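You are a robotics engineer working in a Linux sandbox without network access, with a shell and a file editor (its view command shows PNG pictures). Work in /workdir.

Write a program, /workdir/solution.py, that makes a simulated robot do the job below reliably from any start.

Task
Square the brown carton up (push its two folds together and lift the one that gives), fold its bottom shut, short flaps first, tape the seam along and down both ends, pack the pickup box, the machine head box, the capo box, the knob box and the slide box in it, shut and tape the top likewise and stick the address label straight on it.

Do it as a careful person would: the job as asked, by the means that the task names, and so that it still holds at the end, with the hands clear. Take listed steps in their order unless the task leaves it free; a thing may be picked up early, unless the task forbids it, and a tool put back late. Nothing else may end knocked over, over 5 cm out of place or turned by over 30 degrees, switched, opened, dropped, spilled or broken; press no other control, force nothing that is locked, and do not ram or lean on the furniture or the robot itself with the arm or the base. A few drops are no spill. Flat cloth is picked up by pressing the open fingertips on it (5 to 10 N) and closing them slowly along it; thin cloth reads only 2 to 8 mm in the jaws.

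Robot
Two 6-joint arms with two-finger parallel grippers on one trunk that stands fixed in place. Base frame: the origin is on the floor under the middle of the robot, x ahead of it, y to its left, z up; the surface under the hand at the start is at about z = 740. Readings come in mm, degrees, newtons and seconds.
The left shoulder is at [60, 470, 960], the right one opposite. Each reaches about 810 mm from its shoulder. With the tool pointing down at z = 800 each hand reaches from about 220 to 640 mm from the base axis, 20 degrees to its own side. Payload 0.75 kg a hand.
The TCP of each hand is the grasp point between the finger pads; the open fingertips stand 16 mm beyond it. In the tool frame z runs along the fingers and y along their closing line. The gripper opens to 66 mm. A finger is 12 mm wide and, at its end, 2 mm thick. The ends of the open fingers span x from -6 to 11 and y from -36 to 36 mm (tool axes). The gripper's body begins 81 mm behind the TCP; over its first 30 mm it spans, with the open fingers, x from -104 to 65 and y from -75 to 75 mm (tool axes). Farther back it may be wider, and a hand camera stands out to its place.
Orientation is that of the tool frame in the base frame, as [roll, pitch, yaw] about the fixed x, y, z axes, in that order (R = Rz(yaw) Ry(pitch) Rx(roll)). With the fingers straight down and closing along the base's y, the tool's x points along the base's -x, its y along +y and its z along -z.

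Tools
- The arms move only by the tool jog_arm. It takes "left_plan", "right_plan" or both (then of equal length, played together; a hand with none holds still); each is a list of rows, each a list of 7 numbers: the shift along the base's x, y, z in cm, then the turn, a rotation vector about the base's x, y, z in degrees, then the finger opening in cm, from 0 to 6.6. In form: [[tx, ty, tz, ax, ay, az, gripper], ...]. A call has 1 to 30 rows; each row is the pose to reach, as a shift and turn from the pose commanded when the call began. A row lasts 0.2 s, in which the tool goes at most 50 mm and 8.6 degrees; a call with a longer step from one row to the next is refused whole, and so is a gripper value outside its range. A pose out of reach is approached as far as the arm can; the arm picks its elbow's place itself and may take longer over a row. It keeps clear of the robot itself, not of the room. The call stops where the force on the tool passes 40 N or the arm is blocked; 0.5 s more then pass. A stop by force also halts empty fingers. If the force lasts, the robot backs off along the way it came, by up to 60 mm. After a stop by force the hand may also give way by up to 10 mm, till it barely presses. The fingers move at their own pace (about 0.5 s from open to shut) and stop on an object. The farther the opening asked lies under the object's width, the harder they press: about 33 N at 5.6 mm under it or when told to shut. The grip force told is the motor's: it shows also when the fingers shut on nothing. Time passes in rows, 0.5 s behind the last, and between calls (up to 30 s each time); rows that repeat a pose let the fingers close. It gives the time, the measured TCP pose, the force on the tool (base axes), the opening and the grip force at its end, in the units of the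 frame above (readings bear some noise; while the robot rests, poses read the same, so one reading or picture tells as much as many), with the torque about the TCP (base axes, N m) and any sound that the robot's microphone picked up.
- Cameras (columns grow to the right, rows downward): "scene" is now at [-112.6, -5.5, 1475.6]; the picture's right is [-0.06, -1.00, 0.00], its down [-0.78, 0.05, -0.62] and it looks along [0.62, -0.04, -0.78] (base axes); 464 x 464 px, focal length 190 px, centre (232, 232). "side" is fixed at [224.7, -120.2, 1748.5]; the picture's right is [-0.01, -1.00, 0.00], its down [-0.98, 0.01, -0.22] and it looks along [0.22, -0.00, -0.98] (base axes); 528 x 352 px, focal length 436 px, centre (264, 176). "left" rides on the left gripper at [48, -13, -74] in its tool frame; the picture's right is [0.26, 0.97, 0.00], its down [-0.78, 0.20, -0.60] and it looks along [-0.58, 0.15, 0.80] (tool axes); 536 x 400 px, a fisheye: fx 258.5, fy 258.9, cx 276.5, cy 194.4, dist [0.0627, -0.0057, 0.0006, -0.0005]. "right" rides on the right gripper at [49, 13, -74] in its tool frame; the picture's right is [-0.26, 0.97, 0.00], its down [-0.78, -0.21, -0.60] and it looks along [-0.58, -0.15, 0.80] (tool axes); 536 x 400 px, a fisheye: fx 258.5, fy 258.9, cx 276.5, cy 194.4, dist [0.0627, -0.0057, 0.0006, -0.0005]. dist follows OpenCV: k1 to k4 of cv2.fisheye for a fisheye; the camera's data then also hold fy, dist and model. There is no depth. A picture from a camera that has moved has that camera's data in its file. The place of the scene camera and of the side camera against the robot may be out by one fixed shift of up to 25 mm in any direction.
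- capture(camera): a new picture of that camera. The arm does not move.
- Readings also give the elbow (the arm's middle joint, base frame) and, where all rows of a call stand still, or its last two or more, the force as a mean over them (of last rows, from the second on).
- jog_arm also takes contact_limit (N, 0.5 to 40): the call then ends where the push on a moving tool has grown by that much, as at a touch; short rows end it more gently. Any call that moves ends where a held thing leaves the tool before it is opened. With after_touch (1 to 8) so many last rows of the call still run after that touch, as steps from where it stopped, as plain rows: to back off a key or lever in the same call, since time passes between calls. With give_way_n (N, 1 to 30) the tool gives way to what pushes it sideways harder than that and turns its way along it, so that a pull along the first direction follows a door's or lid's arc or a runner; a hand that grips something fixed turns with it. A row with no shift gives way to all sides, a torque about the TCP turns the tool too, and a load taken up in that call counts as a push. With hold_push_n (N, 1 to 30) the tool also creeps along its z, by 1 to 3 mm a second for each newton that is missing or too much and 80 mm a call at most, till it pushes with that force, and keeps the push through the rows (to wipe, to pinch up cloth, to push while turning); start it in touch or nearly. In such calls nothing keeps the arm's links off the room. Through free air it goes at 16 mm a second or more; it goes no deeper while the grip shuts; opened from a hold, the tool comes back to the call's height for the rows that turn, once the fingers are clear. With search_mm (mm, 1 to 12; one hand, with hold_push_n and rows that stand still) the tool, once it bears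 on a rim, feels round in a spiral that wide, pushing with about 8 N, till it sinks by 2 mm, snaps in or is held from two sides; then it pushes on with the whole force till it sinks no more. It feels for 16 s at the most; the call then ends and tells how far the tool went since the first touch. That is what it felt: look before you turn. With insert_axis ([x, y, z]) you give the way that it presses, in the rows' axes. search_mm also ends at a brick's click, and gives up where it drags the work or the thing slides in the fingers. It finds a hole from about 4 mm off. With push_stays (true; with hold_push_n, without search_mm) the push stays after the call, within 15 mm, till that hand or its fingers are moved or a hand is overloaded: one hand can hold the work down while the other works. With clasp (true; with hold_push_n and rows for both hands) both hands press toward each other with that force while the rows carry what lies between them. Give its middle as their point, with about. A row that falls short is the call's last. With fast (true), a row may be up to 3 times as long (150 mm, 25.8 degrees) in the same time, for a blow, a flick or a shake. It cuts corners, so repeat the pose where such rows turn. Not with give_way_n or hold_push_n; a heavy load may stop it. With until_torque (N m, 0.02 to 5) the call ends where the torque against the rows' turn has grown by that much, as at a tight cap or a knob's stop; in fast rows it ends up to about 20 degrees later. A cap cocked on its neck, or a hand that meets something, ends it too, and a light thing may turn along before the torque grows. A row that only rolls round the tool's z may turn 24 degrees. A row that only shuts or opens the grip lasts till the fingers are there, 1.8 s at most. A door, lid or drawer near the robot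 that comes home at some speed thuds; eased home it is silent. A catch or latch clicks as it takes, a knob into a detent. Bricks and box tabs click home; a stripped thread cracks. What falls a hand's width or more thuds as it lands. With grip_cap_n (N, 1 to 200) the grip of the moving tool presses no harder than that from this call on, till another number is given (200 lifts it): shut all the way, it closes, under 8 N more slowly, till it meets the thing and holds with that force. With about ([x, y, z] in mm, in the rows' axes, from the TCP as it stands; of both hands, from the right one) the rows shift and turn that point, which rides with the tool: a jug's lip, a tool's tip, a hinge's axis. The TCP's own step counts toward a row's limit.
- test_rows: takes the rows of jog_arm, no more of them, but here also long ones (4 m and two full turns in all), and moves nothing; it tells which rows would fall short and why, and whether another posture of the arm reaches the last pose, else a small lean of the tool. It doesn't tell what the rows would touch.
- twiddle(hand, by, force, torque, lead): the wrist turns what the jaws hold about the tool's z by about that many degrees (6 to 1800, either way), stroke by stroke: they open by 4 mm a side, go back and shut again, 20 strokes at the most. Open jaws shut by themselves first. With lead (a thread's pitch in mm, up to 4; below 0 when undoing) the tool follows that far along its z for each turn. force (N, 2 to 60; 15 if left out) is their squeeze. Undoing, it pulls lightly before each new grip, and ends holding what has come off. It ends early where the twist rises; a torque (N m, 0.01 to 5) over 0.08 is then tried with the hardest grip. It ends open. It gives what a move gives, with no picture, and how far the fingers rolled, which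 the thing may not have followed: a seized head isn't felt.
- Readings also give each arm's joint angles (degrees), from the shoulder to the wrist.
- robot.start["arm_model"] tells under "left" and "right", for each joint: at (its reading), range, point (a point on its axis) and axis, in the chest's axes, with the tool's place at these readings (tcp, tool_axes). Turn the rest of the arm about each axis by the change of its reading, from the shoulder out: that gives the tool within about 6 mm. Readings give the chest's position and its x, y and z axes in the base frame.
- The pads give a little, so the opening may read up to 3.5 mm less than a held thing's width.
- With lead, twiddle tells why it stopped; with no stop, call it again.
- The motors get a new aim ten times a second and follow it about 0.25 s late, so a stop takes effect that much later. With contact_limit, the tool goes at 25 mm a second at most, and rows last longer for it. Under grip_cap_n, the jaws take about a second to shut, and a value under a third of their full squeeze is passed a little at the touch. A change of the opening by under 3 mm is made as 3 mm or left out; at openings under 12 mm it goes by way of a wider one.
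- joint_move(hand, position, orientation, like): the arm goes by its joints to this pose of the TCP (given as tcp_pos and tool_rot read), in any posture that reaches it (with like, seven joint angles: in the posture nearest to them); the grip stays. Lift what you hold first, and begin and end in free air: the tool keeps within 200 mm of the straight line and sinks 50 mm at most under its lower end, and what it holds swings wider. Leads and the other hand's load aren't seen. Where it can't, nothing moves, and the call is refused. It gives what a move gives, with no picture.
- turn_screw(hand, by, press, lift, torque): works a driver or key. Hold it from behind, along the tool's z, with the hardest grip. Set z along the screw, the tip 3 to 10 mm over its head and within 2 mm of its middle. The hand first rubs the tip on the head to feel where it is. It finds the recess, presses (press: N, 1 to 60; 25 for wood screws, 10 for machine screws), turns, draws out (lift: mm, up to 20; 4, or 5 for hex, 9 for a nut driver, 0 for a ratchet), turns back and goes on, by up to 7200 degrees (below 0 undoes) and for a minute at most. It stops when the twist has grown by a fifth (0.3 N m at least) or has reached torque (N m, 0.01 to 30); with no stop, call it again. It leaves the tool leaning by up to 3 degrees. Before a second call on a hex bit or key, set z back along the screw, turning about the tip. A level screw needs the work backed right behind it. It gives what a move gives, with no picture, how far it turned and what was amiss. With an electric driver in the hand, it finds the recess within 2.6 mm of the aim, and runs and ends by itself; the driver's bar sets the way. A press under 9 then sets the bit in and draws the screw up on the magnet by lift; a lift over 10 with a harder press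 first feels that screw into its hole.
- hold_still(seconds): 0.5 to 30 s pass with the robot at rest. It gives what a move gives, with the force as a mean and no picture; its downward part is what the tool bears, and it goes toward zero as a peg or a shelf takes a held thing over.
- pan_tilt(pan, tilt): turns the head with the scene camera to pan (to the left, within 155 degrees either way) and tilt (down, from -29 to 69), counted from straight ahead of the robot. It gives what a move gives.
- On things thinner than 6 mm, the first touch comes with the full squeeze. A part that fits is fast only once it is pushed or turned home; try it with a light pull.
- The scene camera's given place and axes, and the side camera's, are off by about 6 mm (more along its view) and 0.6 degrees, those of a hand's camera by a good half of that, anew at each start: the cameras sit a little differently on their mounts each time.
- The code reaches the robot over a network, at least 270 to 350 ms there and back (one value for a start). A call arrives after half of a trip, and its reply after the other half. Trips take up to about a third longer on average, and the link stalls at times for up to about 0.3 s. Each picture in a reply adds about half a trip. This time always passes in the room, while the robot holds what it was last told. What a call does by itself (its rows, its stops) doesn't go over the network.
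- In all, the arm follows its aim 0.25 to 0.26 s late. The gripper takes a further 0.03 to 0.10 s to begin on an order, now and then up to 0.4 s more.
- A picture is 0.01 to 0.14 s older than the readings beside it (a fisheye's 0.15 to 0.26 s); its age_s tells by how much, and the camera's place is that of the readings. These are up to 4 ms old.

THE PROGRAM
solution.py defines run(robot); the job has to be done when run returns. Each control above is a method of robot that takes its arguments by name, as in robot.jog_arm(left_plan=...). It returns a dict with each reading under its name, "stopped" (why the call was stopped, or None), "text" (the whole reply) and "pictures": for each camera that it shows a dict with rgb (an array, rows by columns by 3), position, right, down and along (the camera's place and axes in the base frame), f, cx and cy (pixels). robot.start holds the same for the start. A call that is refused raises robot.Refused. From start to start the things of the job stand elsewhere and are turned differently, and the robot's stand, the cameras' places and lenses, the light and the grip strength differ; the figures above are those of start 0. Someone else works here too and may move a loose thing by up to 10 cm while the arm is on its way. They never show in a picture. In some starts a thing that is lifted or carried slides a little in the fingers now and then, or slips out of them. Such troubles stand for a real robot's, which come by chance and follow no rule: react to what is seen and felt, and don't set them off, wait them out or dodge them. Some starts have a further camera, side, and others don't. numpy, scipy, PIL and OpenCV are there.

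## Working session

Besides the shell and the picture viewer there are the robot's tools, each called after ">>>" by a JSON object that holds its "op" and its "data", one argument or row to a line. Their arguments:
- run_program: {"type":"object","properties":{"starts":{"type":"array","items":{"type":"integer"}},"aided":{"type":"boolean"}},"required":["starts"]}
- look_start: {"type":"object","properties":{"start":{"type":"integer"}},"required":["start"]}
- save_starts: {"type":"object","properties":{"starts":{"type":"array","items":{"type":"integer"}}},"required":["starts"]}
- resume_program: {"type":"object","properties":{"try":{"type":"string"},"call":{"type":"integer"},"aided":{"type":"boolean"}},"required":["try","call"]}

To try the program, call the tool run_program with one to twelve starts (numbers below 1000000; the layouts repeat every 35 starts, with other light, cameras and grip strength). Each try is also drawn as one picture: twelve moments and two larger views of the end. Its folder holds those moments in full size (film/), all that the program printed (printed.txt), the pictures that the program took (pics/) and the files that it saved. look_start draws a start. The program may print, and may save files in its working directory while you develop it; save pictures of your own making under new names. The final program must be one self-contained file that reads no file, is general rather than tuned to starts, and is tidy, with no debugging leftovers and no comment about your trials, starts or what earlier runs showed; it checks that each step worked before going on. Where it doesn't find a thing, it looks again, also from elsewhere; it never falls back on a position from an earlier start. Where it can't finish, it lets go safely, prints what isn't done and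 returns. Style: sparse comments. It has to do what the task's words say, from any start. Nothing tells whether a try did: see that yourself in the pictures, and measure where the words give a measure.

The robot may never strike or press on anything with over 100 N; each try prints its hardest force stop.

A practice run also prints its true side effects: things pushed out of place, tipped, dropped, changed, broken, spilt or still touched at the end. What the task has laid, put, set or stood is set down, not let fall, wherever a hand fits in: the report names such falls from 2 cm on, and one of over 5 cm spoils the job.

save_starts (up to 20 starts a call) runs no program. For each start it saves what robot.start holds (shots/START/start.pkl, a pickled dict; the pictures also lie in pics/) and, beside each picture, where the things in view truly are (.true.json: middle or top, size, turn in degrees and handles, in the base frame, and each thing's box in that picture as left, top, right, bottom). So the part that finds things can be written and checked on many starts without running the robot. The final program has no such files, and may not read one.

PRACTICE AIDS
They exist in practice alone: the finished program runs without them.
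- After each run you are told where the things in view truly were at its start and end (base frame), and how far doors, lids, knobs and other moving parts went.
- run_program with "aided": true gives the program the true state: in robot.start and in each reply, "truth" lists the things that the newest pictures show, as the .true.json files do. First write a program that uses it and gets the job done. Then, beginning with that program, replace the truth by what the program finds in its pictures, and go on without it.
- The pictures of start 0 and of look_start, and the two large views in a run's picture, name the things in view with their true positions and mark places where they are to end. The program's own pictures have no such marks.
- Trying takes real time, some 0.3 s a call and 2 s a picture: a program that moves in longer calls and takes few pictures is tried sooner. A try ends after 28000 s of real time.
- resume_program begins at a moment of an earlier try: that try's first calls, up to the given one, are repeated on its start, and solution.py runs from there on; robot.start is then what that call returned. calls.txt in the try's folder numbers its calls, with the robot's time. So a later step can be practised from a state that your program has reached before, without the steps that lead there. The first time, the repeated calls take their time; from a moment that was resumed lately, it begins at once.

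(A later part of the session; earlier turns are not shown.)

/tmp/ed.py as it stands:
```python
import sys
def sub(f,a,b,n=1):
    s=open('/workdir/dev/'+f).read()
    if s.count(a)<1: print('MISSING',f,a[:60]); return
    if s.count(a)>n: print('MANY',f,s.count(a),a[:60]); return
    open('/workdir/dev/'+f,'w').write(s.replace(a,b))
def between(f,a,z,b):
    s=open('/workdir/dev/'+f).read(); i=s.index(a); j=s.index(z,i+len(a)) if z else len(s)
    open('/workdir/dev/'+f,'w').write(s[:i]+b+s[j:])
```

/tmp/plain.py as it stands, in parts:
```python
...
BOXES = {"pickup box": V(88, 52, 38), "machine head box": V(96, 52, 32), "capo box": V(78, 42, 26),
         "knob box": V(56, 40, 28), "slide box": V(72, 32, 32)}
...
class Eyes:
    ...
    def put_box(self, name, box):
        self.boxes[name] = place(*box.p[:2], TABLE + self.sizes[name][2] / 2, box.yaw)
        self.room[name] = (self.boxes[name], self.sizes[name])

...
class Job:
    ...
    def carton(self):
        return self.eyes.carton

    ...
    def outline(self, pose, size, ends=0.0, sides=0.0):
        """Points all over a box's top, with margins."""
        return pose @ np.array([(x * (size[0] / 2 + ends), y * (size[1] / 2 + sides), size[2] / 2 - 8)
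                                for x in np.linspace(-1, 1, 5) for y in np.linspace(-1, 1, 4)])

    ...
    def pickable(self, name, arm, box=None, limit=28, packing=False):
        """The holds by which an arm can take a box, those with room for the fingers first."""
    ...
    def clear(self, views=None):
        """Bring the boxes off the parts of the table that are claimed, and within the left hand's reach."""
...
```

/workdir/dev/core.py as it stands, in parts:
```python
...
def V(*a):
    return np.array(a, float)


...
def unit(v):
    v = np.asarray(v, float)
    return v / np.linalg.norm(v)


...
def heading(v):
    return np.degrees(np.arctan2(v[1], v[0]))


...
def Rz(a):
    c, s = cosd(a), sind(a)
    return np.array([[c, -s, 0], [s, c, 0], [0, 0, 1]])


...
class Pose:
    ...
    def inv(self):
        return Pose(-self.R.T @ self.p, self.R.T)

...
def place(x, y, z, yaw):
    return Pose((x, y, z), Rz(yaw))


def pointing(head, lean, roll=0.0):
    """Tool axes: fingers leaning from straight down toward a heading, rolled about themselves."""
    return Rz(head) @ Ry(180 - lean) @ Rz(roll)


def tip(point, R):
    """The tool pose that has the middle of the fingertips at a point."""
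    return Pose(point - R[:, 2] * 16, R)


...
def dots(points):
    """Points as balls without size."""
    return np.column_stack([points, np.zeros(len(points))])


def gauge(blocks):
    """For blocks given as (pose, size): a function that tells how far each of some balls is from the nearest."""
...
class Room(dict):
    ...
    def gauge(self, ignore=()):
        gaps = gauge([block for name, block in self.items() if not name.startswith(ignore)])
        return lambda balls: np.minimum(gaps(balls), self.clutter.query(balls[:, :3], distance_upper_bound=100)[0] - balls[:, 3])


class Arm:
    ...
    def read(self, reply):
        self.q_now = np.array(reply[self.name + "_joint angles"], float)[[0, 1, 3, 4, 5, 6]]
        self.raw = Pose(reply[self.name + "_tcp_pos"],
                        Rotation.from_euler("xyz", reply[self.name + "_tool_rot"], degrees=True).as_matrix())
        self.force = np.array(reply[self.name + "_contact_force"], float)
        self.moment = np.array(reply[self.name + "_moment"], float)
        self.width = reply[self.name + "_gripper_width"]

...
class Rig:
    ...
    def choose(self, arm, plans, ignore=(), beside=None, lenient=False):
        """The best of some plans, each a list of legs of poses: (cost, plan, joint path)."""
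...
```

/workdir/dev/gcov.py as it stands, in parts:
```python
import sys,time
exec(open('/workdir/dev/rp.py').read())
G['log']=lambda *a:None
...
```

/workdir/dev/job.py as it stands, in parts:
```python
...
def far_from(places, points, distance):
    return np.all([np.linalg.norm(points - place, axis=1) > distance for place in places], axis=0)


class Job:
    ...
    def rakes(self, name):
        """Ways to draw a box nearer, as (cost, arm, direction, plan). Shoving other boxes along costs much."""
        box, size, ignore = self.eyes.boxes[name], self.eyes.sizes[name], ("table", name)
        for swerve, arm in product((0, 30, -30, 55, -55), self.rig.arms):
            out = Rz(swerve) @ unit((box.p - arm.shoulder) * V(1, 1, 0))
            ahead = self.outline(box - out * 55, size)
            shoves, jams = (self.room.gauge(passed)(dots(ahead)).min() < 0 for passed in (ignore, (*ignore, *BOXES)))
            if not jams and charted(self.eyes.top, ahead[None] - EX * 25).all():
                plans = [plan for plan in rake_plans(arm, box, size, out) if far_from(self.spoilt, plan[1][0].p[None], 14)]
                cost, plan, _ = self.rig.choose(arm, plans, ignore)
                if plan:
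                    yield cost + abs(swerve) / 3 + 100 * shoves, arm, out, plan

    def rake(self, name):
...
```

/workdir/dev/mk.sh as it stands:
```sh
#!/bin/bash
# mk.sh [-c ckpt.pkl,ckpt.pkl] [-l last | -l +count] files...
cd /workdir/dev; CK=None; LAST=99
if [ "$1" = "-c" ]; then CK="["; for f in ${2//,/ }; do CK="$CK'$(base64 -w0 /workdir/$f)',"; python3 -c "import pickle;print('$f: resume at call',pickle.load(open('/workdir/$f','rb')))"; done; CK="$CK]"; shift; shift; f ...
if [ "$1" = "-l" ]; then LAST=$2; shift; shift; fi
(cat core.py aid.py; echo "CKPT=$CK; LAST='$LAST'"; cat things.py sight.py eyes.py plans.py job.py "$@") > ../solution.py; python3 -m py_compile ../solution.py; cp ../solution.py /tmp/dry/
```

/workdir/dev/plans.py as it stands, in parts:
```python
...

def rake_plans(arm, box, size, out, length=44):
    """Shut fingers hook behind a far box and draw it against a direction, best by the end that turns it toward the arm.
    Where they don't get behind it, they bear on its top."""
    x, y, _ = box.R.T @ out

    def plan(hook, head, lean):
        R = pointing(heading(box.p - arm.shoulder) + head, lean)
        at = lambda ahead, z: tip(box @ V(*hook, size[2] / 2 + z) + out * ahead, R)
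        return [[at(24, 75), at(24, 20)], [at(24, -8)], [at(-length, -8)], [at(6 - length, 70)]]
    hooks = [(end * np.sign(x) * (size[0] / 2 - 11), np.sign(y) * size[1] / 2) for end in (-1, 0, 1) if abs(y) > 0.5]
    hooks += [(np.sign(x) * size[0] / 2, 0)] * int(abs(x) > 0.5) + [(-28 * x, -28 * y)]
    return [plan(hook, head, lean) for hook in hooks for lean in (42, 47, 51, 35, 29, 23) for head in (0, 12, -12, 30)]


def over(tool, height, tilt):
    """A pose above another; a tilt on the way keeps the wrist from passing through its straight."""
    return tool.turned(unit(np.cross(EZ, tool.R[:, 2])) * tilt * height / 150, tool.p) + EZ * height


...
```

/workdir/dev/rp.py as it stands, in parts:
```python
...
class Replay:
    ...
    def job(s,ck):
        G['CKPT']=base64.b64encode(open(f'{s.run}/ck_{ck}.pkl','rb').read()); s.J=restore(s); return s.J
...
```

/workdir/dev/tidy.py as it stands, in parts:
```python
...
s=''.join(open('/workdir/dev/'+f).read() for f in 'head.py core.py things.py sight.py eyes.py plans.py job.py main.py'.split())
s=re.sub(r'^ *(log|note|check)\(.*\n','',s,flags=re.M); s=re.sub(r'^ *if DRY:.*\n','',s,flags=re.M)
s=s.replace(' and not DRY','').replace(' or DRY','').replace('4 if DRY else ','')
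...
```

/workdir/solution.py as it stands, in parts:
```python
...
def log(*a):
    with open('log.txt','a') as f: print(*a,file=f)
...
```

```bash
cd /workdir && sed -i 's/\^ \*(log|note|check)/^ *(if [\\w.]+: )?(log|note|check)/' dev/tidy.py && sed -n 4p dev/tidy.py && cat > /tmp/e4.py <<'EOF'
exec(open('/workdir/dev/rp.py').read())
import time
R=Replay('120_start179'); J=R.job(9); E=J.eyes; J.claims.clear()
for n in list(E.boxes): del E.boxes[n], J.room[n]
rng=np.random.default_rng(int(sys.argv[1])); F=J.carton.frame; cnt=0; t0=time.time()
def plans2(arm, box, size, out, heads, rolls, leans, length=44):
    x, y, _ = box.R.T @ out
    def plan(hook, head, lean, roll):
        R = pointing(heading(box.p - arm.shoulder) + head, lean, roll)
        at = lambda ahead, z: tip(box @ V(*hook, size[2] / 2 + z) + out * ahead, R)
        return [[at(24, 75), at(24, 20)], [at(24, -8)], [at(-length, -8)], [at(6 - length, 70)]]
    hooks = [(end * np.sign(x) * (size[0] / 2 - 11), np.sign(y) * size[1] / 2) for end in (-1, 0, 1) if abs(y) > 0.5]
    hooks += [(np.sign(x) * size[0] / 2, 0)] * int(abs(x) > 0.5)
    return [((head,lean,roll),plan(hook, head, lean, roll)) for hook in hooks for lean in leans for head in heads for roll in rolls]
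while cnt<9 and time.time()-t0<240:
    name=list(BOXES)[rng.integers(5)]; size=BOXES[name]
    p=V(rng.uniform(300,480),rng.uniform(-90,60),756); E.put_box(name,place(*p,rng.uniform(0,180))); box=E.boxes[name]
    o=F.inv()@J.outline(box,size); d=np.hypot(np.maximum(abs(o[:,0])-122,0),np.maximum(abs(o[:,1])-82,0)).min()
    if d>20 and not (any(J.pickable(name,J.left)) or any(J.pickable(name,J.right))):
        cnt+=1; res=[]
        for swerve in (0,30,-30,55,-55,-80):
            arm=J.left; out=Rz(swerve)@unit((box.p-arm.shoulder)*V(1,1,0)); ign=('table',name)
            if J.room.gauge(ign)(dots(J.outline(box-out*55,size))).min()<0: continue
            old=plans2(arm,box,size,out,(0,12,-12,30),(0,),(42,47,51,35,29,23)); new=plans2(arm,box,size,out,(-30,-55,-80),(0,90,-90),(42,25))
            for tag,P in (('old',old),('new',new)):
                c,pl,_=J.rig.choose(arm,[p for _,p in P],ign)
                if pl: res.append((tag,swerve,round(c),[k for k,p in P if p is pl][0]))
        print(name,box.p[:2],round(box.yaw),round(d),res,flush=True)
    del E.boxes[name], J.room[name]
EOF
export OMP_NUM_THREADS=1; (python3 /tmp/e4.py 1 > /tmp/o1 & python3 /tmp/e4.py 2 > /tmp/o2; wait); cat /tmp/o1 /tmp/o2 | cut -c1-260
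```

```text
s=re.sub(r'^ *(if [\w.]+: )?(log|note|check)\(.*\n','',s,flags=re.M); s=re.sub(r'^ *if DRY:.*\n','',s,flags=re.M)
capo box [471.1 -68.4] 171 26 []
knob box [474.6 -12.6] 21 72 [('old', 0, 25, (-12, 35, 0)), ('new', 0, 11, (-30, 42, -90)), ('old', 30, 26, (-12, 29, 0)), ('new', 30, 11, (-30, 42, -90)), ('old', -30, 23, (-12, 35, 0)), ('new', -30, 13, (-30, 42, -90)), ('new', -55, 15, (-30, 42, -90)), ('ol
slide box [437.4  14.7] 23 53 [('old', 0, 14, (-12, 51, 0)), ('new', 0, 3, (-30, 42, 90)), ('old', 30, 9, (-12, 35, 0)), ('new', 30, 3, (-30, 42, -90)), ('old', -30, 7, (-12, 51, 0)), ('new', -30, 3, (-30, 42, -90)), ('old', 55, 2, (-12, 29, 0)), ('new', 55, 9
machine head box [479.8 -50.7] 153 42 []
capo box [473.3  -9. ] 139 77 [('old', 0, 23, (-12, 35, 0)), ('new', 0, 45, (-30, 42, -90)), ('old', 30, 40, (-12, 42, 0)), ('new', 30, 39, (-30, 42, 0)), ('old', -30, 27, (-12, 51, 0)), ('new', -30, 3, (-30, 42, 90)), ('old', 55, 2, (-12, 29, 0)), ('new', 55,
slide box [421.4  -4.4] 29 29 [('old', 0, 23, (-12, 51, 0)), ('new', 0, 5, (-30, 42, 90)), ('old', 30, 12, (-12, 29, 0)), ('new', 30, 6, (-30, 42, -90)), ('old', -30, 21, (-12, 51, 0)), ('new', -30, 4, (-30, 42, -90)), ('old', -55, 17, (-12, 51, 0)), ('new', -
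capo box [420.7  13.9] 29 36 [('old', 0, 10, (-12, 51, 0)), ('new', 0, 3, (-30, 42, 0)), ('old', 30, 10, (-12, 35, 0)), ('new', 30, 4, (-30, 42, 0)), ('old', -30, 6, (-12, 51, 0)), ('new', -30, 5, (-30, 42, 90)), ('old', 55, 4, (0, 29, 0)), ('new', 55, 3, (-30
capo box [470.4 -37.6] 136 60 [('old', 0, 58, (-12, 51, 0)), ('new', -30, 18, (-55, 42, -90)), ('new', -55, 20, (-55, 42, -90)), ('new', -80, 40, (-55, 42, -90))]
slide box [416.8  -2.3] 12 26 [('old', 0, 25, (-12, 51, 0)), ('new', 0, 6, (-30, 42, -90)), ('old', 30, 13, (-12, 51, 0)), ('new', 30, 5, (-30, 42, -90)), ('old', -30, 31, (-12, 51, 0)), ('new', -30, 3, (-30, 42, 90)), ('old', 55, 7, (-12, 51, 0)), ('new', 55,
capo box [466.4 -19.4] 125 72 [('new', 0, 23, (-30, 42, -90)), ('old', 30, 3, (-12, 29, 0)), ('new', 30, 4, (-30, 25, -90)), ('new', -30, 19, (-30, 42, -90)), ('old', -55, 29, (-12, 51, 0)), ('new', -55, 11, (-30, 42, -90)), ('old', -80, 31, (-12, 51, 0)), ('n
capo box [426.4 -21.5] 162 22 [('new', 0, 18, (-30, 42, -90)), ('new', -30, 38, (-55, 42, 90))]
pickup box [450.3 -32.2] 175 24 [('old', 0, 23, (-12, 42, 0)), ('new', 0, 24, (-30, 42, -90)), ('new', -30, 31, (-30, 42, -90)), ('new', -55, 46, (-30, 42, -90))]
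knob box [437.9 -28.9] 35 37 [('new', 0, 14, (-30, 42, -90)), ('new', -30, 19, (-30, 42, -90)), ('new', -55, 34, (-30, 42, -90))]
capo box [424.   -6.7] 8 24 [('new', 0, 10, (-30, 42, 90)), ('old', 30, 18, (-12, 35, 0)), ('new', 30, 10, (-30, 42, 90)), ('new', -30, 9, (-30, 42, 90)), ('new', -55, 24, (-55, 42, -90)), ('old', -80, 32, (-12, 51, 0)), ('new', -80, 22, (-30, 42, -90))]
slide box [475.4   0.8] 174 76 [('old', 0, 21, (-12, 35, 0)), ('new', 0, 3, (-30, 42, 90)), ('old', 30, 18, (-12, 29, 0)), ('old', -30, 22, (-12, 35, 0)), ('new', -30, 3, (-30, 42, 90)), ('old', 55, 19, (-12, 35, 0)), ('old', -55, 30, (-12, 35, 0)), ('new', -5
knob box [412.8  13.9] 160 46 [('old', 0, 13, (-12, 51, 0)), ('new', 0, 4, (-55, 42, 0)), ('old', 30, 7, (-12, 51, 0)), ('new', 30, 4, (-30, 42, -90)), ('old', -30, 34, (-12, 51, 0)), ('new', -30, 10, (-55, 42, 90)), ('old', -55, 51, (-12, 51, 0)), ('new', -55
pickup box [473.3 -87.9] 142 22 []
knob box [463.5 -49.4] 129 53 [('new', -55, 32, (-55, 42, 90)), ('new', -80, 45, (-55, 42, 0))]
```

```bash
cd /workdir && python3 - <<'EOF'
exec(open('/tmp/ed.py').read())
between('plans.py','''def rake_plans(arm, box, size, out, length=44):''','''def over(tool''','''def rake_plans(arm, box, size, out, on_top, length=44):
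    """Shut fingers hook behind a far box and draw it against a direction, best by the end that turns it toward the arm.
    Or else they bear on its top."""
    x, y, _ = box.R.T @ out

    def plan(hook, head, lean, roll):
        R = pointing(heading(box.p - arm.shoulder) + head, lean, roll)
        at = lambda ahead, z: tip(box @ V(*hook, size[2] / 2 + z) + out * ahead, R)
        return [[at(24, 75), at(24, 20)], [at(24, -8)], [at(-length, -8)], [at(6 - length, 70)]]
    hooks = [(end * np.sign(x) * (size[0] / 2 - 11), np.sign(y) * size[1] / 2) for end in (-1, 0, 1) if abs(y) > 0.5]
    hooks += [(np.sign(x) * size[0] / 2, 0)] * int(abs(x) > 0.5)
    keys = [(head, lean, 0) for lean in (42, 47, 51, 35, 29, 23) for head in (0, 12, -12, 30)]
    keys += [(head * arm.side, 42, roll) for head in (-30, -55) for roll in (-90, 90, 0)]
    return [plan(hook, *key) for hook in ([(-26 * x, -26 * y)] if on_top else hooks) for key in keys]


''')
sub('job.py','''                plans = [plan for plan in rake_plans(arm, box, size, out) if far_from(self.spoilt, plan[1][0].p[None], 14)]
                cost, plan, _ = self.rig.choose(arm, plans, ignore)
                if plan:
                    yield cost + abs(swerve) / 3 + 100 * shoves, arm, out, plan
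''','''                for on_top in (False, True):
                    plans = rake_plans(arm, box, size, out, on_top)
                    cost, plan, _ = self.rig.choose(arm, [plan for plan in plans if far_from(self.spoilt, plan[1][0].p[None], 14)], ignore)
                    if plan:
                        yield cost + abs(swerve) / 3 + 25 * on_top + 100 * shoves, arm, out, plan
''')
EOF
bash dev/mk.sh stub.py; (bash dev/da.sh 26 31 28 34 > /tmp/da.out &); grep -n -B7 -A3 "no free way" runs/120_start186/log.txt runs/119_start151/log.txt | cut -c1-190 | head -30; grep -n "print(" dev/*.py | grep "job.py\|eyes.py\|core.py" ; grep -h "^rake\|^  see.*box" runs/11[589]_*/log.txt runs/120_*/log.txt | grep -c "^rake"; sleep 100; cat /tmp/da.out; grep -h "^rake" /tmp/dry/{26,31,28,34}/log.txt | cut -c1-120
```

```text
runs/120_start186/log.txt-20-begin pick right 6.2 [0] 1 [  39.    47.5   65.3  140.4  -38.6 -125.5]
runs/120_start186/log.txt-21-  see slide box #71 49/2 [ 625.6 -125.1  756. ] 5 err[-0.4  5.9  0. ] 1.0 [72. 32. 32.]
runs/120_start186/log.txt-22-  see slide box #75 99/3 [ 627.5 -125.3  756. ] 4 err[1.5 5.7 0. ] 0.4 [72. 32. 32.]
runs/120_start186/log.txt-23-TEXT 77 left_mean force: [0.02, 0.15, 0.22]
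runs/120_start186/log.txt-24-TEXT 77 right_mean force: [-4.56, -4.06, 1.72]
runs/120_start186/log.txt-25-gripped slide box #77 r e[-1.4  2.   0.3] F[ 2.5 -4.6  1.2] w31  | C[397, -192, 742] yaw-68 tilt0 btf=0 fbf=0 ftf=0 ltf=0 lw=2 
runs/120_start186/log.txt-26-begin set_down right 8.4 [0] 1 [  71.5   58.9   45.8  164.1  -37.7 -163.6]
runs/120_start186/log.txt:27:CARRY the right arm finds no free way 30.9
runs/120_start186/log.txt-28-begin set_down right 0.3 [0] 1 [  39.3   49.9   63.8  139.   -38.6 -123.3]
runs/120_start186/log.txt-29-  see slide box #84 70/1 [ 626.9 -125.4  824.6] 5 err[ 1.9  6.6 -0.4] 0.8 [1.2 1.3]
runs/120_start186/log.txt-30-over #88 r e[1.1 0.1 1.5] F[-3.1  7.1 -4.2] w31  | C[397, -192, 742] yaw-68 tilt0 btf=0 fbf=0 ftf=0 ltf=0 lw=2 
--
runs/119_start151/log.txt-20-begin pick right 6.1 [0] 1 [  39.2   48.1   63.9  140.3  -39.9 -124.8]
runs/119_start151/log.txt-21-  see slide box #70 46/2 [ 624.8 -125.8  756. ] 3 [72. 32. 32.]
runs/119_start151/log.txt-22-  see slide box #75 77/4 [ 625.9 -126.4  756. ] 4 [72. 32. 32.]
runs/119_start151/log.txt-23-TEXT 77 left_mean force: [-0.02, 0.07, 0.18]
runs/119_start151/log.txt-24-TEXT 77 right_mean force: [-1.89, -1.36, 1.35]
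runs/119_start151/log.txt-25-gripped slide box #77 r e[-2.   3.8  2.1] F[ 0.  -0.8  0.8] w31  | 
runs/119_start151/log.txt-26-begin set_down right 9.0 [0] 1 [  71.5   59.5   44.6  164.6  -38.4 -164.3]
runs/119_start151/log.txt:27:CARRY the right arm finds no free way 31.2
runs/119_start151/log.txt-28-begin set_down right 0.3 [0] 1 [  39.6   50.3   62.7  139.1  -39.6 -122.9]
runs/119_start151/log.txt-29-  see slide box #86 83/2 [ 624.9 -125.   826. ] 5 [2.  1.4]
runs/119_start151/log.txt-30-over #87 r e[-0.6 -1.  -0.4] F[ 1.  -4.7  1.7] w31  | 
dev/job.py:68:                print("trying again:", mishap)
dev/job.py:213:                print("trying again:", mishap)
dev/job.py:774:                print("trying again:", trouble)
dev/job.py:781:                print("not made sure: the tape down the ends")
dev/job.py:847:            print("going on with the carton not held:", mishap)
75
31 10 s 15 [ 378 -182 ] -52 100 l 10 [ 452 -170 ] -66 55 f 66 [ 370 -190 ] -100 14 dry ok, clock 1348
26 13 s 15 [ 378 -182 ] -52 42 l 29 [ 422 -200 ] -66 28 f 93 [ 370 -250 ] -96 12 dry ok, clock 1417
rake slide box right 13 [ 643. -151.  756.] [0.9 0.5 0. ] [ 671.9 -147.6  775.9]
```

```bash
cd /workdir; cat /tmp/da.out | tail -20; ps aux | grep -c "python3" ; ls dev; wc -l dev/*.py | tail -30
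```

```text
31 10 s 15 [ 378 -182 ] -52 100 l 10 [ 452 -170 ] -66 55 f 66 [ 370 -190 ] -100 14 dry ok, clock 1348
26 13 s 15 [ 378 -182 ] -52 42 l 29 [ 422 -200 ] -66 28 f 93 [ 370 -250 ] -96 12 dry ok, clock 1417
7
aid.py
base.py
bench.py
cam.py
cart.py
ck.py
cl.py
clasp.py
col.py
core.py
d.sh
da.sh
dbg.py
dry.py
ends.py
eyes.py
f1.py
f2.py
f3.py
f4.py
feas.py
first.py
flap.py
gcov.py
gp.py
gunlib.py
gunpos.py
guns.pkl
head.py
job.py
kin.py
l.sh
lay.py
lib0.py
main.py
mk.sh
mo.py
mont.py
moved.py
off.py
old
ortho.py
p.sh
pic.py
pics.sh
plans.py
q.sh
rp.py
sight.py
stub.py
t1.py
t2.py
t3.py
t4.py
t5.py
t6.py
things.py
tidy.py
tl.sh
v1.py
v2.py
v3.py
v4.py
v5.py
v6.py
v7.py
v8.py
v9.py
x1.py
x2.py
x3.py
    18 dev/mont.py
    17 dev/moved.py
    12 dev/off.py
    17 dev/ortho.py
    18 dev/pic.py
   304 dev/plans.py
    47 dev/rp.py
   162 dev/sight.py
    54 dev/stub.py
     4 dev/t1.py
     4 dev/t2.py
    12 dev/t3.py
    12 dev/t4.py
     5 dev/t5.py
    29 dev/t6.py
   101 dev/things.py
    15 dev/tidy.py
    10 dev/v1.py
    48 dev/v2.py
    17 dev/v3.py
    21 dev/v4.py
    14 dev/v5.py
    12 dev/v6.py
    21 dev/v7.py
     6 dev/v8.py
    10 dev/v9.py
    33 dev/x1.py
    18 dev/x2.py
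     1 dev/x3.py
  4371 total
```

```bash
cd /workdir; ps aux | grep python3 | head; cat dev/mk.sh; cat dev/tidy.py; python3 -c "import ast;ast.parse(open('solution.py').read());print('ok')"; wc -l solution.py
```

```text
agent     6193  0.0  0.0   3660  2416 ?        S    08:29   0:00 xargs -P2 -I{} sh -c python3 dry.py {} > /tmp/dry/{}.out 2>&1; echo {} $(grep -c relocate /tmp/dry/{}/log.txt) $(grep "^site" /tmp/dry/{}/log.txt | sed "s/site \(.\)[a-z]*/\1/; s/740\. *//; s/\.[0-9]*//g") $(grep "trying again" /tmp/dry/{}.out | sort | uniq -c | cut -c1-90) $(tail -1 /tmp/dry/{}.out | sed "s/<run_path>.//" | cut -c1-100)
agent     6231  0.0  0.1   5260  4220 ?        S    08:31   0:00 sh -c python3 dry.py 34 > /tmp/dry/34.out 2>&1; echo 34 $(grep -c relocate /tmp/dry/34/log.txt) $(grep "^site" /tmp/dry/34/log.txt | sed "s/site \(.\)[a-z]*/\1/; s/740\. *//; s/\.[0-9]*//g") $(grep "trying again" /tmp/dry/34.out | sort | uniq -c | cut -c1-90) $(tail -1 /tmp/dry/34.out | sed "s/<run_path>.//" | cut -c1-100)
agent     6286  0.0  0.0   4320  2644 ?        S    08:32   0:00 grep python3
#!/bin/bash
# mk.sh [-c ckpt.pkl,ckpt.pkl] [-l last | -l +count] files...
cd /workdir/dev; CK=None; LAST=99
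if [ "$1" = "-c" ]; then CK="["; for f in ${2//,/ }; do CK="$CK'$(base64 -w0 /workdir/$f)',"; python3 -c "import pickle;print('$f: resume at call',pickle.load(open('/workdir/$f','rb')))"; done; CK="$CK]"; shift; shift; fi
if [ "$1" = "-l" ]; then LAST=$2; shift; shift; fi
(cat core.py aid.py; echo "CKPT=$CK; LAST='$LAST'"; cat things.py sight.py eyes.py plans.py job.py "$@") > ../solution.py; python3 -m py_compile ../solution.py; cp ../solution.py /tmp/dry/
# builds the final program
import re,ast,sys
s=''.join(open('/workdir/dev/'+f).read() for f in 'head.py core.py things.py sight.py eyes.py plans.py job.py main.py'.split())
s=re.sub(r'^ *(if [\w.]+: )?(log|note|check)\(.*\n','',s,flags=re.M); s=re.sub(r'^ *if DRY:.*\n','',s,flags=re.M)
s=s.replace(' and not DRY','').replace(' or DRY','').replace('4 if DRY else ','')
open('/workdir/solution.py','w').write(s)
t=ast.parse(s); assert not re.search(r'(?<![.\w])(DRY|HELD|log|note|explain|truth)\(|DRY',s)
names=[n.id for n in ast.walk(t) if isinstance(n,ast.Name) and isinstance(n.ctx,ast.Load)]+[n.attr for n in ast.walk(t) if isinstance(n,ast.Attribute) and isinstance(n.ctx,ast.Load)]
print('unused defs',[n.name for n in ast.walk(t) if isinstance(n,(ast.FunctionDef,ast.ClassDef)) and n.name not in names and not n.name.startswith('__')])
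print('unused attrs',{n.attr for n in ast.walk(t) if isinstance(n,ast.Attribute) and isinstance(n.ctx,ast.Store)}-set(names))
for f in [t]+[n for n in ast.walk(t) if isinstance(n,ast.FunctionDef)]:
    L={n.id for n in ast.walk(f) if isinstance(n,ast.Name) and isinstance(n.ctx,ast.Load)}
    S={n.id for n in ast.walk(f) if isinstance(n,ast.Name) and isinstance(n.ctx,ast.Store)}|{n.name for n in ast.walk(f) if isinstance(n,ast.ExceptHandler) and n.name}|{a.arg for a in getattr(getattr(f,'args',None),'args',[])}
    if S-L-{'_','self'}: print('unused in',getattr(f,'name','module'),S-L-{'_','self'})
print(len(s.split('\n')),'lines, longest',max(map(len,s.split('\n'))))
ok
2811 solution.py
```

```bash
cd /workdir; cp solution.py /tmp/dev123.py; python3 dev/tidy.py; python3 -m py_compile solution.py && cp solution.py /tmp/final124.py; awk 'length>130' solution.py | wc -l; grep -n "#" solution.py | wc -l; grep -n "print(" solution.py; sed -n 1,30p solution.py; tail -45 solution.py
```

```text
unused defs ['run']
unused attrs set()
unused in route {'k'}
2592 lines, longest 142
24
46
1714:                print("trying again:", mishap)
1854:                print("trying again:", mishap)
2383:                print("trying again:", trouble)
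2389:                print("not made sure: the tape down the ends")
2451:            print("going on with the carton not held:", mishap)
2588:            print(f"Stopped: {trouble}. Not done: {', '.join(name for name, _ in steps[k:])}.")
2591:    print("The carton is packed, taped and labelled.")
"""Squares a flat carton up, tapes its bottom, packs five small boxes in it, tapes its top and sticks a label on.

Lengths are in mm and angles in degrees. Things are found by fitting their shapes to outlines in all cameras at once,
and each move is chosen among several plans by how well the arm can follow it clear of the room."""
import re
from contextlib import suppress
from copy import copy
from itertools import islice, product

import cv2
import numpy as np
from scipy import ndimage
from scipy.spatial import cKDTree
from scipy.spatial.transform import Rotation


class Trouble(Exception):
    """A step failed in a way that the program can't mend."""


class Mishap(Trouble):
    """A move ended early; the step may be tried again."""


class Awkward(Mishap):
    """An arm can't work where a thing now is."""


# ---------------------------------------------------------------- geometry

        rig.move({arm: peel}, step=6)
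        return not eyes.label_on_feeder()

    def lay(self, _):
        rig, (arm, hold) = self.rig, self.sticker
        other = rig.other(arm)
        rig.begin(arm, [lay_plan(label_spot(self.carton.frame, arm), hold)], None, ("carton",))
        self.eyes.look_at_carton()
        near, lay, leave = lay_plan(label_spot(self.carton.frame, arm), hold)
        rig.move({arm: near[1]})
        rig.settle(arm)
        rig.move({arm: lay}, step=6)
        near, dabs, _ = rig.begin(other, dab_plans(label_spot(self.carton.frame, arm), (46, 30, 14, 0)), 0, ("carton",))
        rig.move({other: near[1]})
        rig.settle(other)
        with suppress(Mishap):
            rig.move({other: dabs}, step=7)
        rig.fingers(arm, 14)
        rig.move({arm: leave}, step=5)
        rig.move({other: other.aim + EZ * 25})
        return True

    def smooth(self, attempt):
        rig, arm = self.rig, self.sticker[0]
        other = rig.other(arm)
        self.eyes.stand_back(*[arm, other][:attempt + 1])
        self.eyes.look_at_carton()
        spot = label_spot(self.carton.frame, arm) + EZ * 2 * attempt
        near, dabs, leave = rig.begin(other, dab_plans(spot, (-7, -17, -28, -39, -50, 7, 22, 38, 52)), 0, ("carton",))
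        rig.move({other: near[1:] + dabs + leave}, step=7)
        self.eyes.stand_back()
        return self.eyes.label_on_carton(label_spot(self.carton.frame, arm))


def run(robot):
    job = Job(robot)
    steps = job.steps()
    for k, (_, step) in enumerate(steps):
        try:
            job.do(step)
        except Exception as trouble:
            print(f"Stopped: {trouble}. Not done: {', '.join(name for name, _ in steps[k:])}.")
            job.let_go()
            return
    print("The carton is packed, taped and labelled.")
```

```bash
cd /workdir; grep -n "def route" -A48 dev/core.py | head -80; awk 'length>130 {print FILENAME": "length": "$0}' solution.py | cut -c1-170
```

```text
427:    def route(self, arm, goal, ignore=()):
428-        """Joint way points to a posture, clear of the room and the other arm."""
429-        gap, other = self.room.gauge(ignore), self.other(arm)
430-        beside = np.vstack([other.balls(other.q), finger_balls(other.aim, other.width)])
431-
432-        def free(q):
433-            balls = arm.balls(q)
434-            whole = np.vstack([balls, finger_balls(arm.true(q), arm.width)])
435-            return min(gap(whole).min(), clearance(whole, beside), arm.elbow_room(balls))
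436-
437-        def legs(a, b):
438-            # The rolls can't be steered while the wrist is nearly straight.
439-            if a[4] * b[4] > 0 and (abs(a[3] - b[3]) < 6 or min(abs(a[4]), abs(b[4])) > 18):
440-                return [[b]]
441-            bent = lambda q, like: np.r_[q[:4], np.copysign(max(q[4] * np.sign(like[4]), 22), like[4]), q[5]]
442-            return [[bent(a, like), bent(b, like), b] for like in (a, b)]
443-
444-        ends = [(q, free(q)) for q in (arm.q, goal)]
445-        inland = lambda q: self.room.brink.query(arm.true(q).p[:2])[0]
446-
447-        def passable(a, b, wanted, margin):
448-            for t in np.linspace(0, 1, int(np.abs((b - a) * V(1, 1, 1, 0.5, 0.5, 0.3)).max() / 2.5) + 2)[1:]:
449-                q = a + (b - a) * t
450-                need = min(wanted, *(room - 3 + np.abs(q - end).max() / 2 for end, room in ends))
451-                if (np.any(q < np.minimum(Q_LOW, arm.q)) or np.any(q > np.maximum(Q_HIGH, arm.q))
452-                        or margin > 0 and inland(q) < margin or free(q) < need):
453-                    return False
454-            return True
455-
456-        def through(stops, *needs):
457-            way = [arm.q]
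458-            for stop in stops + [goal]:
459-                leg = next((leg for leg in legs(way[-1], stop) if all(passable(*ab, *needs) for ab in zip(way[-1:] + leg, leg))), None)
460-                if leg is None:
461-                    return None
462-                way += leg
463-            return way[1:]
464-
465-        raised = lambda q, by: q - V(0, by, 0, 0, 0, 0)
466-        lifted = lambda *lifts: [[raised(arm.q, a), raised(goal, b)] for a, b in lifts]
467-        jolt = lambda: self.dice.normal(0, 1, 6) * V(20, 15, 20, 25, 30, 30)
468-        wild = lambda count: ([raised(q, 25) + jolt() for q in (arm.q, goal)] for _ in range(count))
469-        high = lifted((12, 12), (0, 25), (25, 0), (25, 25), (40, 40))
470-        rounds = [([[]] + high, 20, 0), (wild(300), 20, 0)]
471-        if arm.load:
472-            # A load is carried over the table, and no higher than it has to be.
473-            margin, top = min(70, inland(arm.q), inland(goal)) - 12, max(arm.aim.p[2], arm.true(goal).p[2])
474-            levels = ([arm.ik(arm.true(q) + EZ * (top + more - arm.true(q).p[2]), q) for q in (arm.q, goal)] for more in (1, 25, 40, 55))
475-            low = [[]] + lifted((0, 6), (5, 0), (6, 6), (0, 12)) + [stops for stops in levels if all(q is not None for q in stops)]
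solution.py: 135:                 leg = next((leg for leg in legs(way[-1], stop) if all(passable(*ab, *needs) for ab in zip(way[-1:] + leg, leg))), None)
solution.py: 137:             levels = ([arm.ik(arm.true(q) + EZ * (top + more - arm.true(q).p[2]), q) for q in (arm.q, goal)] for more in (1, 25, 40, 55))
solution.py: 131:             low = [[]] + lifted((0, 6), (5, 0), (6, 6), (0, 12)) + [stops for stops in levels if all(q is not None for q in stops)]
solution.py: 133:             return np.concatenate([((view.project(points[index]) - edge) * normal).sum(1) for view, index, normal, edge, _ in pairs])
solution.py: 132:     return Carton(slid(carton.frame, x), carton.standing, np.clip(carton.skew + x[3], 1, 130), carton.flaps + x[4:], carton.floored)
solution.py: 137:             flat = best(self.search(FLAT, TABLE, 260, views[:len(self.fixed)], range(-120, 60, 30), reaches=(36, 20, 12, 8, 5, 3))).thing
solution.py: 137:         return [locate(parts, [place(*spot[:2], z, yaw) @ Pose(-anchor * V(1, 1, 0)) for yaw in yaws], views, reaches) for spot in spots]
solution.py: 138:         region = ndimage.binary_erosion(self.top, iterations=3) if self.free is None else ndimage.binary_dilation(self.free, iterations=4)
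solution.py: 137:         free = [(rest.thing, in_hand(FALLEN_GUN, rest.thing, Pose(), views, V(15, 15, 15, 10, 10, 15))) for rest in rested if rest.thing]
solution.py: 134:             eyes = [target + unit(arm.shoulder - target) * V(far, far, 0) + self.aside + EZ * 330 for far in (100, 180, 260, 340, 20)]
solution.py: 132:         level, turned = (in_hand(looks, arm.now, hold, views, V(8, 1, rise, 1.5, pitch, 1.5)) for rise, pitch in ((3, 1.5), (8, 8)))
solution.py: 134:         shown = [max((contrast(view, points) for view in views if unit(carton.frame.inv() @ view.pose.p - points[0]) @ normal > 0.15),
solution.py: 131:     return [(np.hypot(x, y) / 3 + abs(yaw), place(*(pose.p + V(x, y, 0)), pose.yaw + yaw)) for x, y, yaw in product(xs, ys, turns)]
solution.py: 139:                 [at(end - squeeze + 8, 12), at(end - squeeze, 26), arc(18, squeeze, 6), arc(30, squeeze - 14, 9, 40), arc(42, 17, 13, 29)],
solution.py: 142:                 [arc(56, 12, 15, 20), arc(70, 9, 15, 14), arc(90, 8, 15, 14)], [arc(60, 0, 12, 20), arc(40, -10, 8, 29), arc(30, -40, 2, 35)]]
solution.py: 132:     return [tip(spot.turned(spot.R[:, 1] * angle, edge) @ hold @ (EZ * 16), spot.R @ level.R) for angle in np.linspace(pitch, 0, 7)]
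solution.py: 131:              for back, lean in ((0, 25), (10, 0), (0, 45), (40, 0), (45, -25), (18, -25), (55, 25), (80, 45)) for roll in (180, 0)]
solution.py: 131:         at = lambda pose, roll, ahead, z, lean=0: Pose(pose @ TAIL + Rz(pose.yaw) @ V(ahead, 0, z), pointing(pose.yaw, lean, roll))
solution.py: 137:     return [[at(27, 110), at(27, 80)], [at(27, 64), at(18, 50), at(8, 32), at(2, 16), at(0, 6)], [at(-18, 11), at(-50, 16), at(-90, 70)]]
solution.py: 139:                     cost, plan, _ = self.rig.choose(arm, [plan for plan in plans if far_from(self.spoilt, plan[1][0].p[None], 14)], ignore)
solution.py: 135:                               lambda spot: Carton(spot + EZ * UPRIGHT, True, 90, (0, 0, -30, -30), True).sweep([spot, spot]), standing)
solution.py: 137:         plans = {self.left: drag_plans(self.left, start, goal, (-70, -108)), self.right: drag_plans(self.right, start, goal, (190, 150))}
solution.py: 131:             goal = self.work + EZ * (carton.frame.p[2] - TABLE) if carton.standing else self.lying if carton.floored else self.flat
solution.py: 135:         return next((plan for plan in plans if self.rig.rate(self.right, sum(plan, []), ("carton",), lenient=True)[0] < 60), plans[-1])
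```

```bash
cd /workdir; sed -n 475,490p dev/core.py; cat /tmp/da.out | tail -3
```

```text
            low = [[]] + lifted((0, 6), (5, 0), (6, 6), (0, 12)) + [stops for stops in levels if all(q is not None for q in stops)]
            rounds = [(low + high, 20, margin), (low + high, 8, margin), (wild(200), 14, margin)] + rounds
        for ways, *needs in rounds:
            for k, stops in enumerate(ways):
                way = through(stops, *needs)
                if way:
                    if arm.load: log('ROUTE', arm.name, k, *map(round, needs), round(min(map(inland, way))))
                    return way
        raise Mishap(f"the {arm.name} arm finds no free way")

    def pass_through(self, arm, way, grip, **options):
        """Go by joint way points. Tells why the arm stopped, if it did."""
        track, at, arm.trim = [], arm.q, np.zeros(6)
        for q in way:
            if q[4] * at[4] < 0:
                stop, track = track and self.play({arm: track}, **options), []
26 13 s 15 [ 378 -182 ] -52 42 l 29 [ 422 -200 ] -66 28 f 93 [ 370 -250 ] -96 12 dry ok, clock 1417
28 6 s 16 [ 378 -182 ] -52 64 l 23 [ 452 -170 ] -66 48 f 79 [ 350 -235 ] -104 28 dry ok, clock 1284
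34 10 s 15 [ 378 -182 ] -52 107 l 18 [ 452 -185 ] -66 93 f 55 [ 370 -190 ] -104 60 dry ok, clock 1354
```

```bash
cd /workdir; cat > /tmp/e1.py <<'E'
exec(open('/tmp/ed.py').read())
sub('core.py',"            for k, stops in enumerate(ways):\n                way = through","            for stops in ways:\n                way = through")
sub('core.py',"log('ROUTE', arm.name, k, ","log('ROUTE', arm.name, len(way), ")
E
python3 /tmp/e1.py; python3 dev/tidy.py; cp solution.py /tmp/final124.py
```

```text
unused defs ['run']
unused attrs set()
2592 lines, longest 142
```

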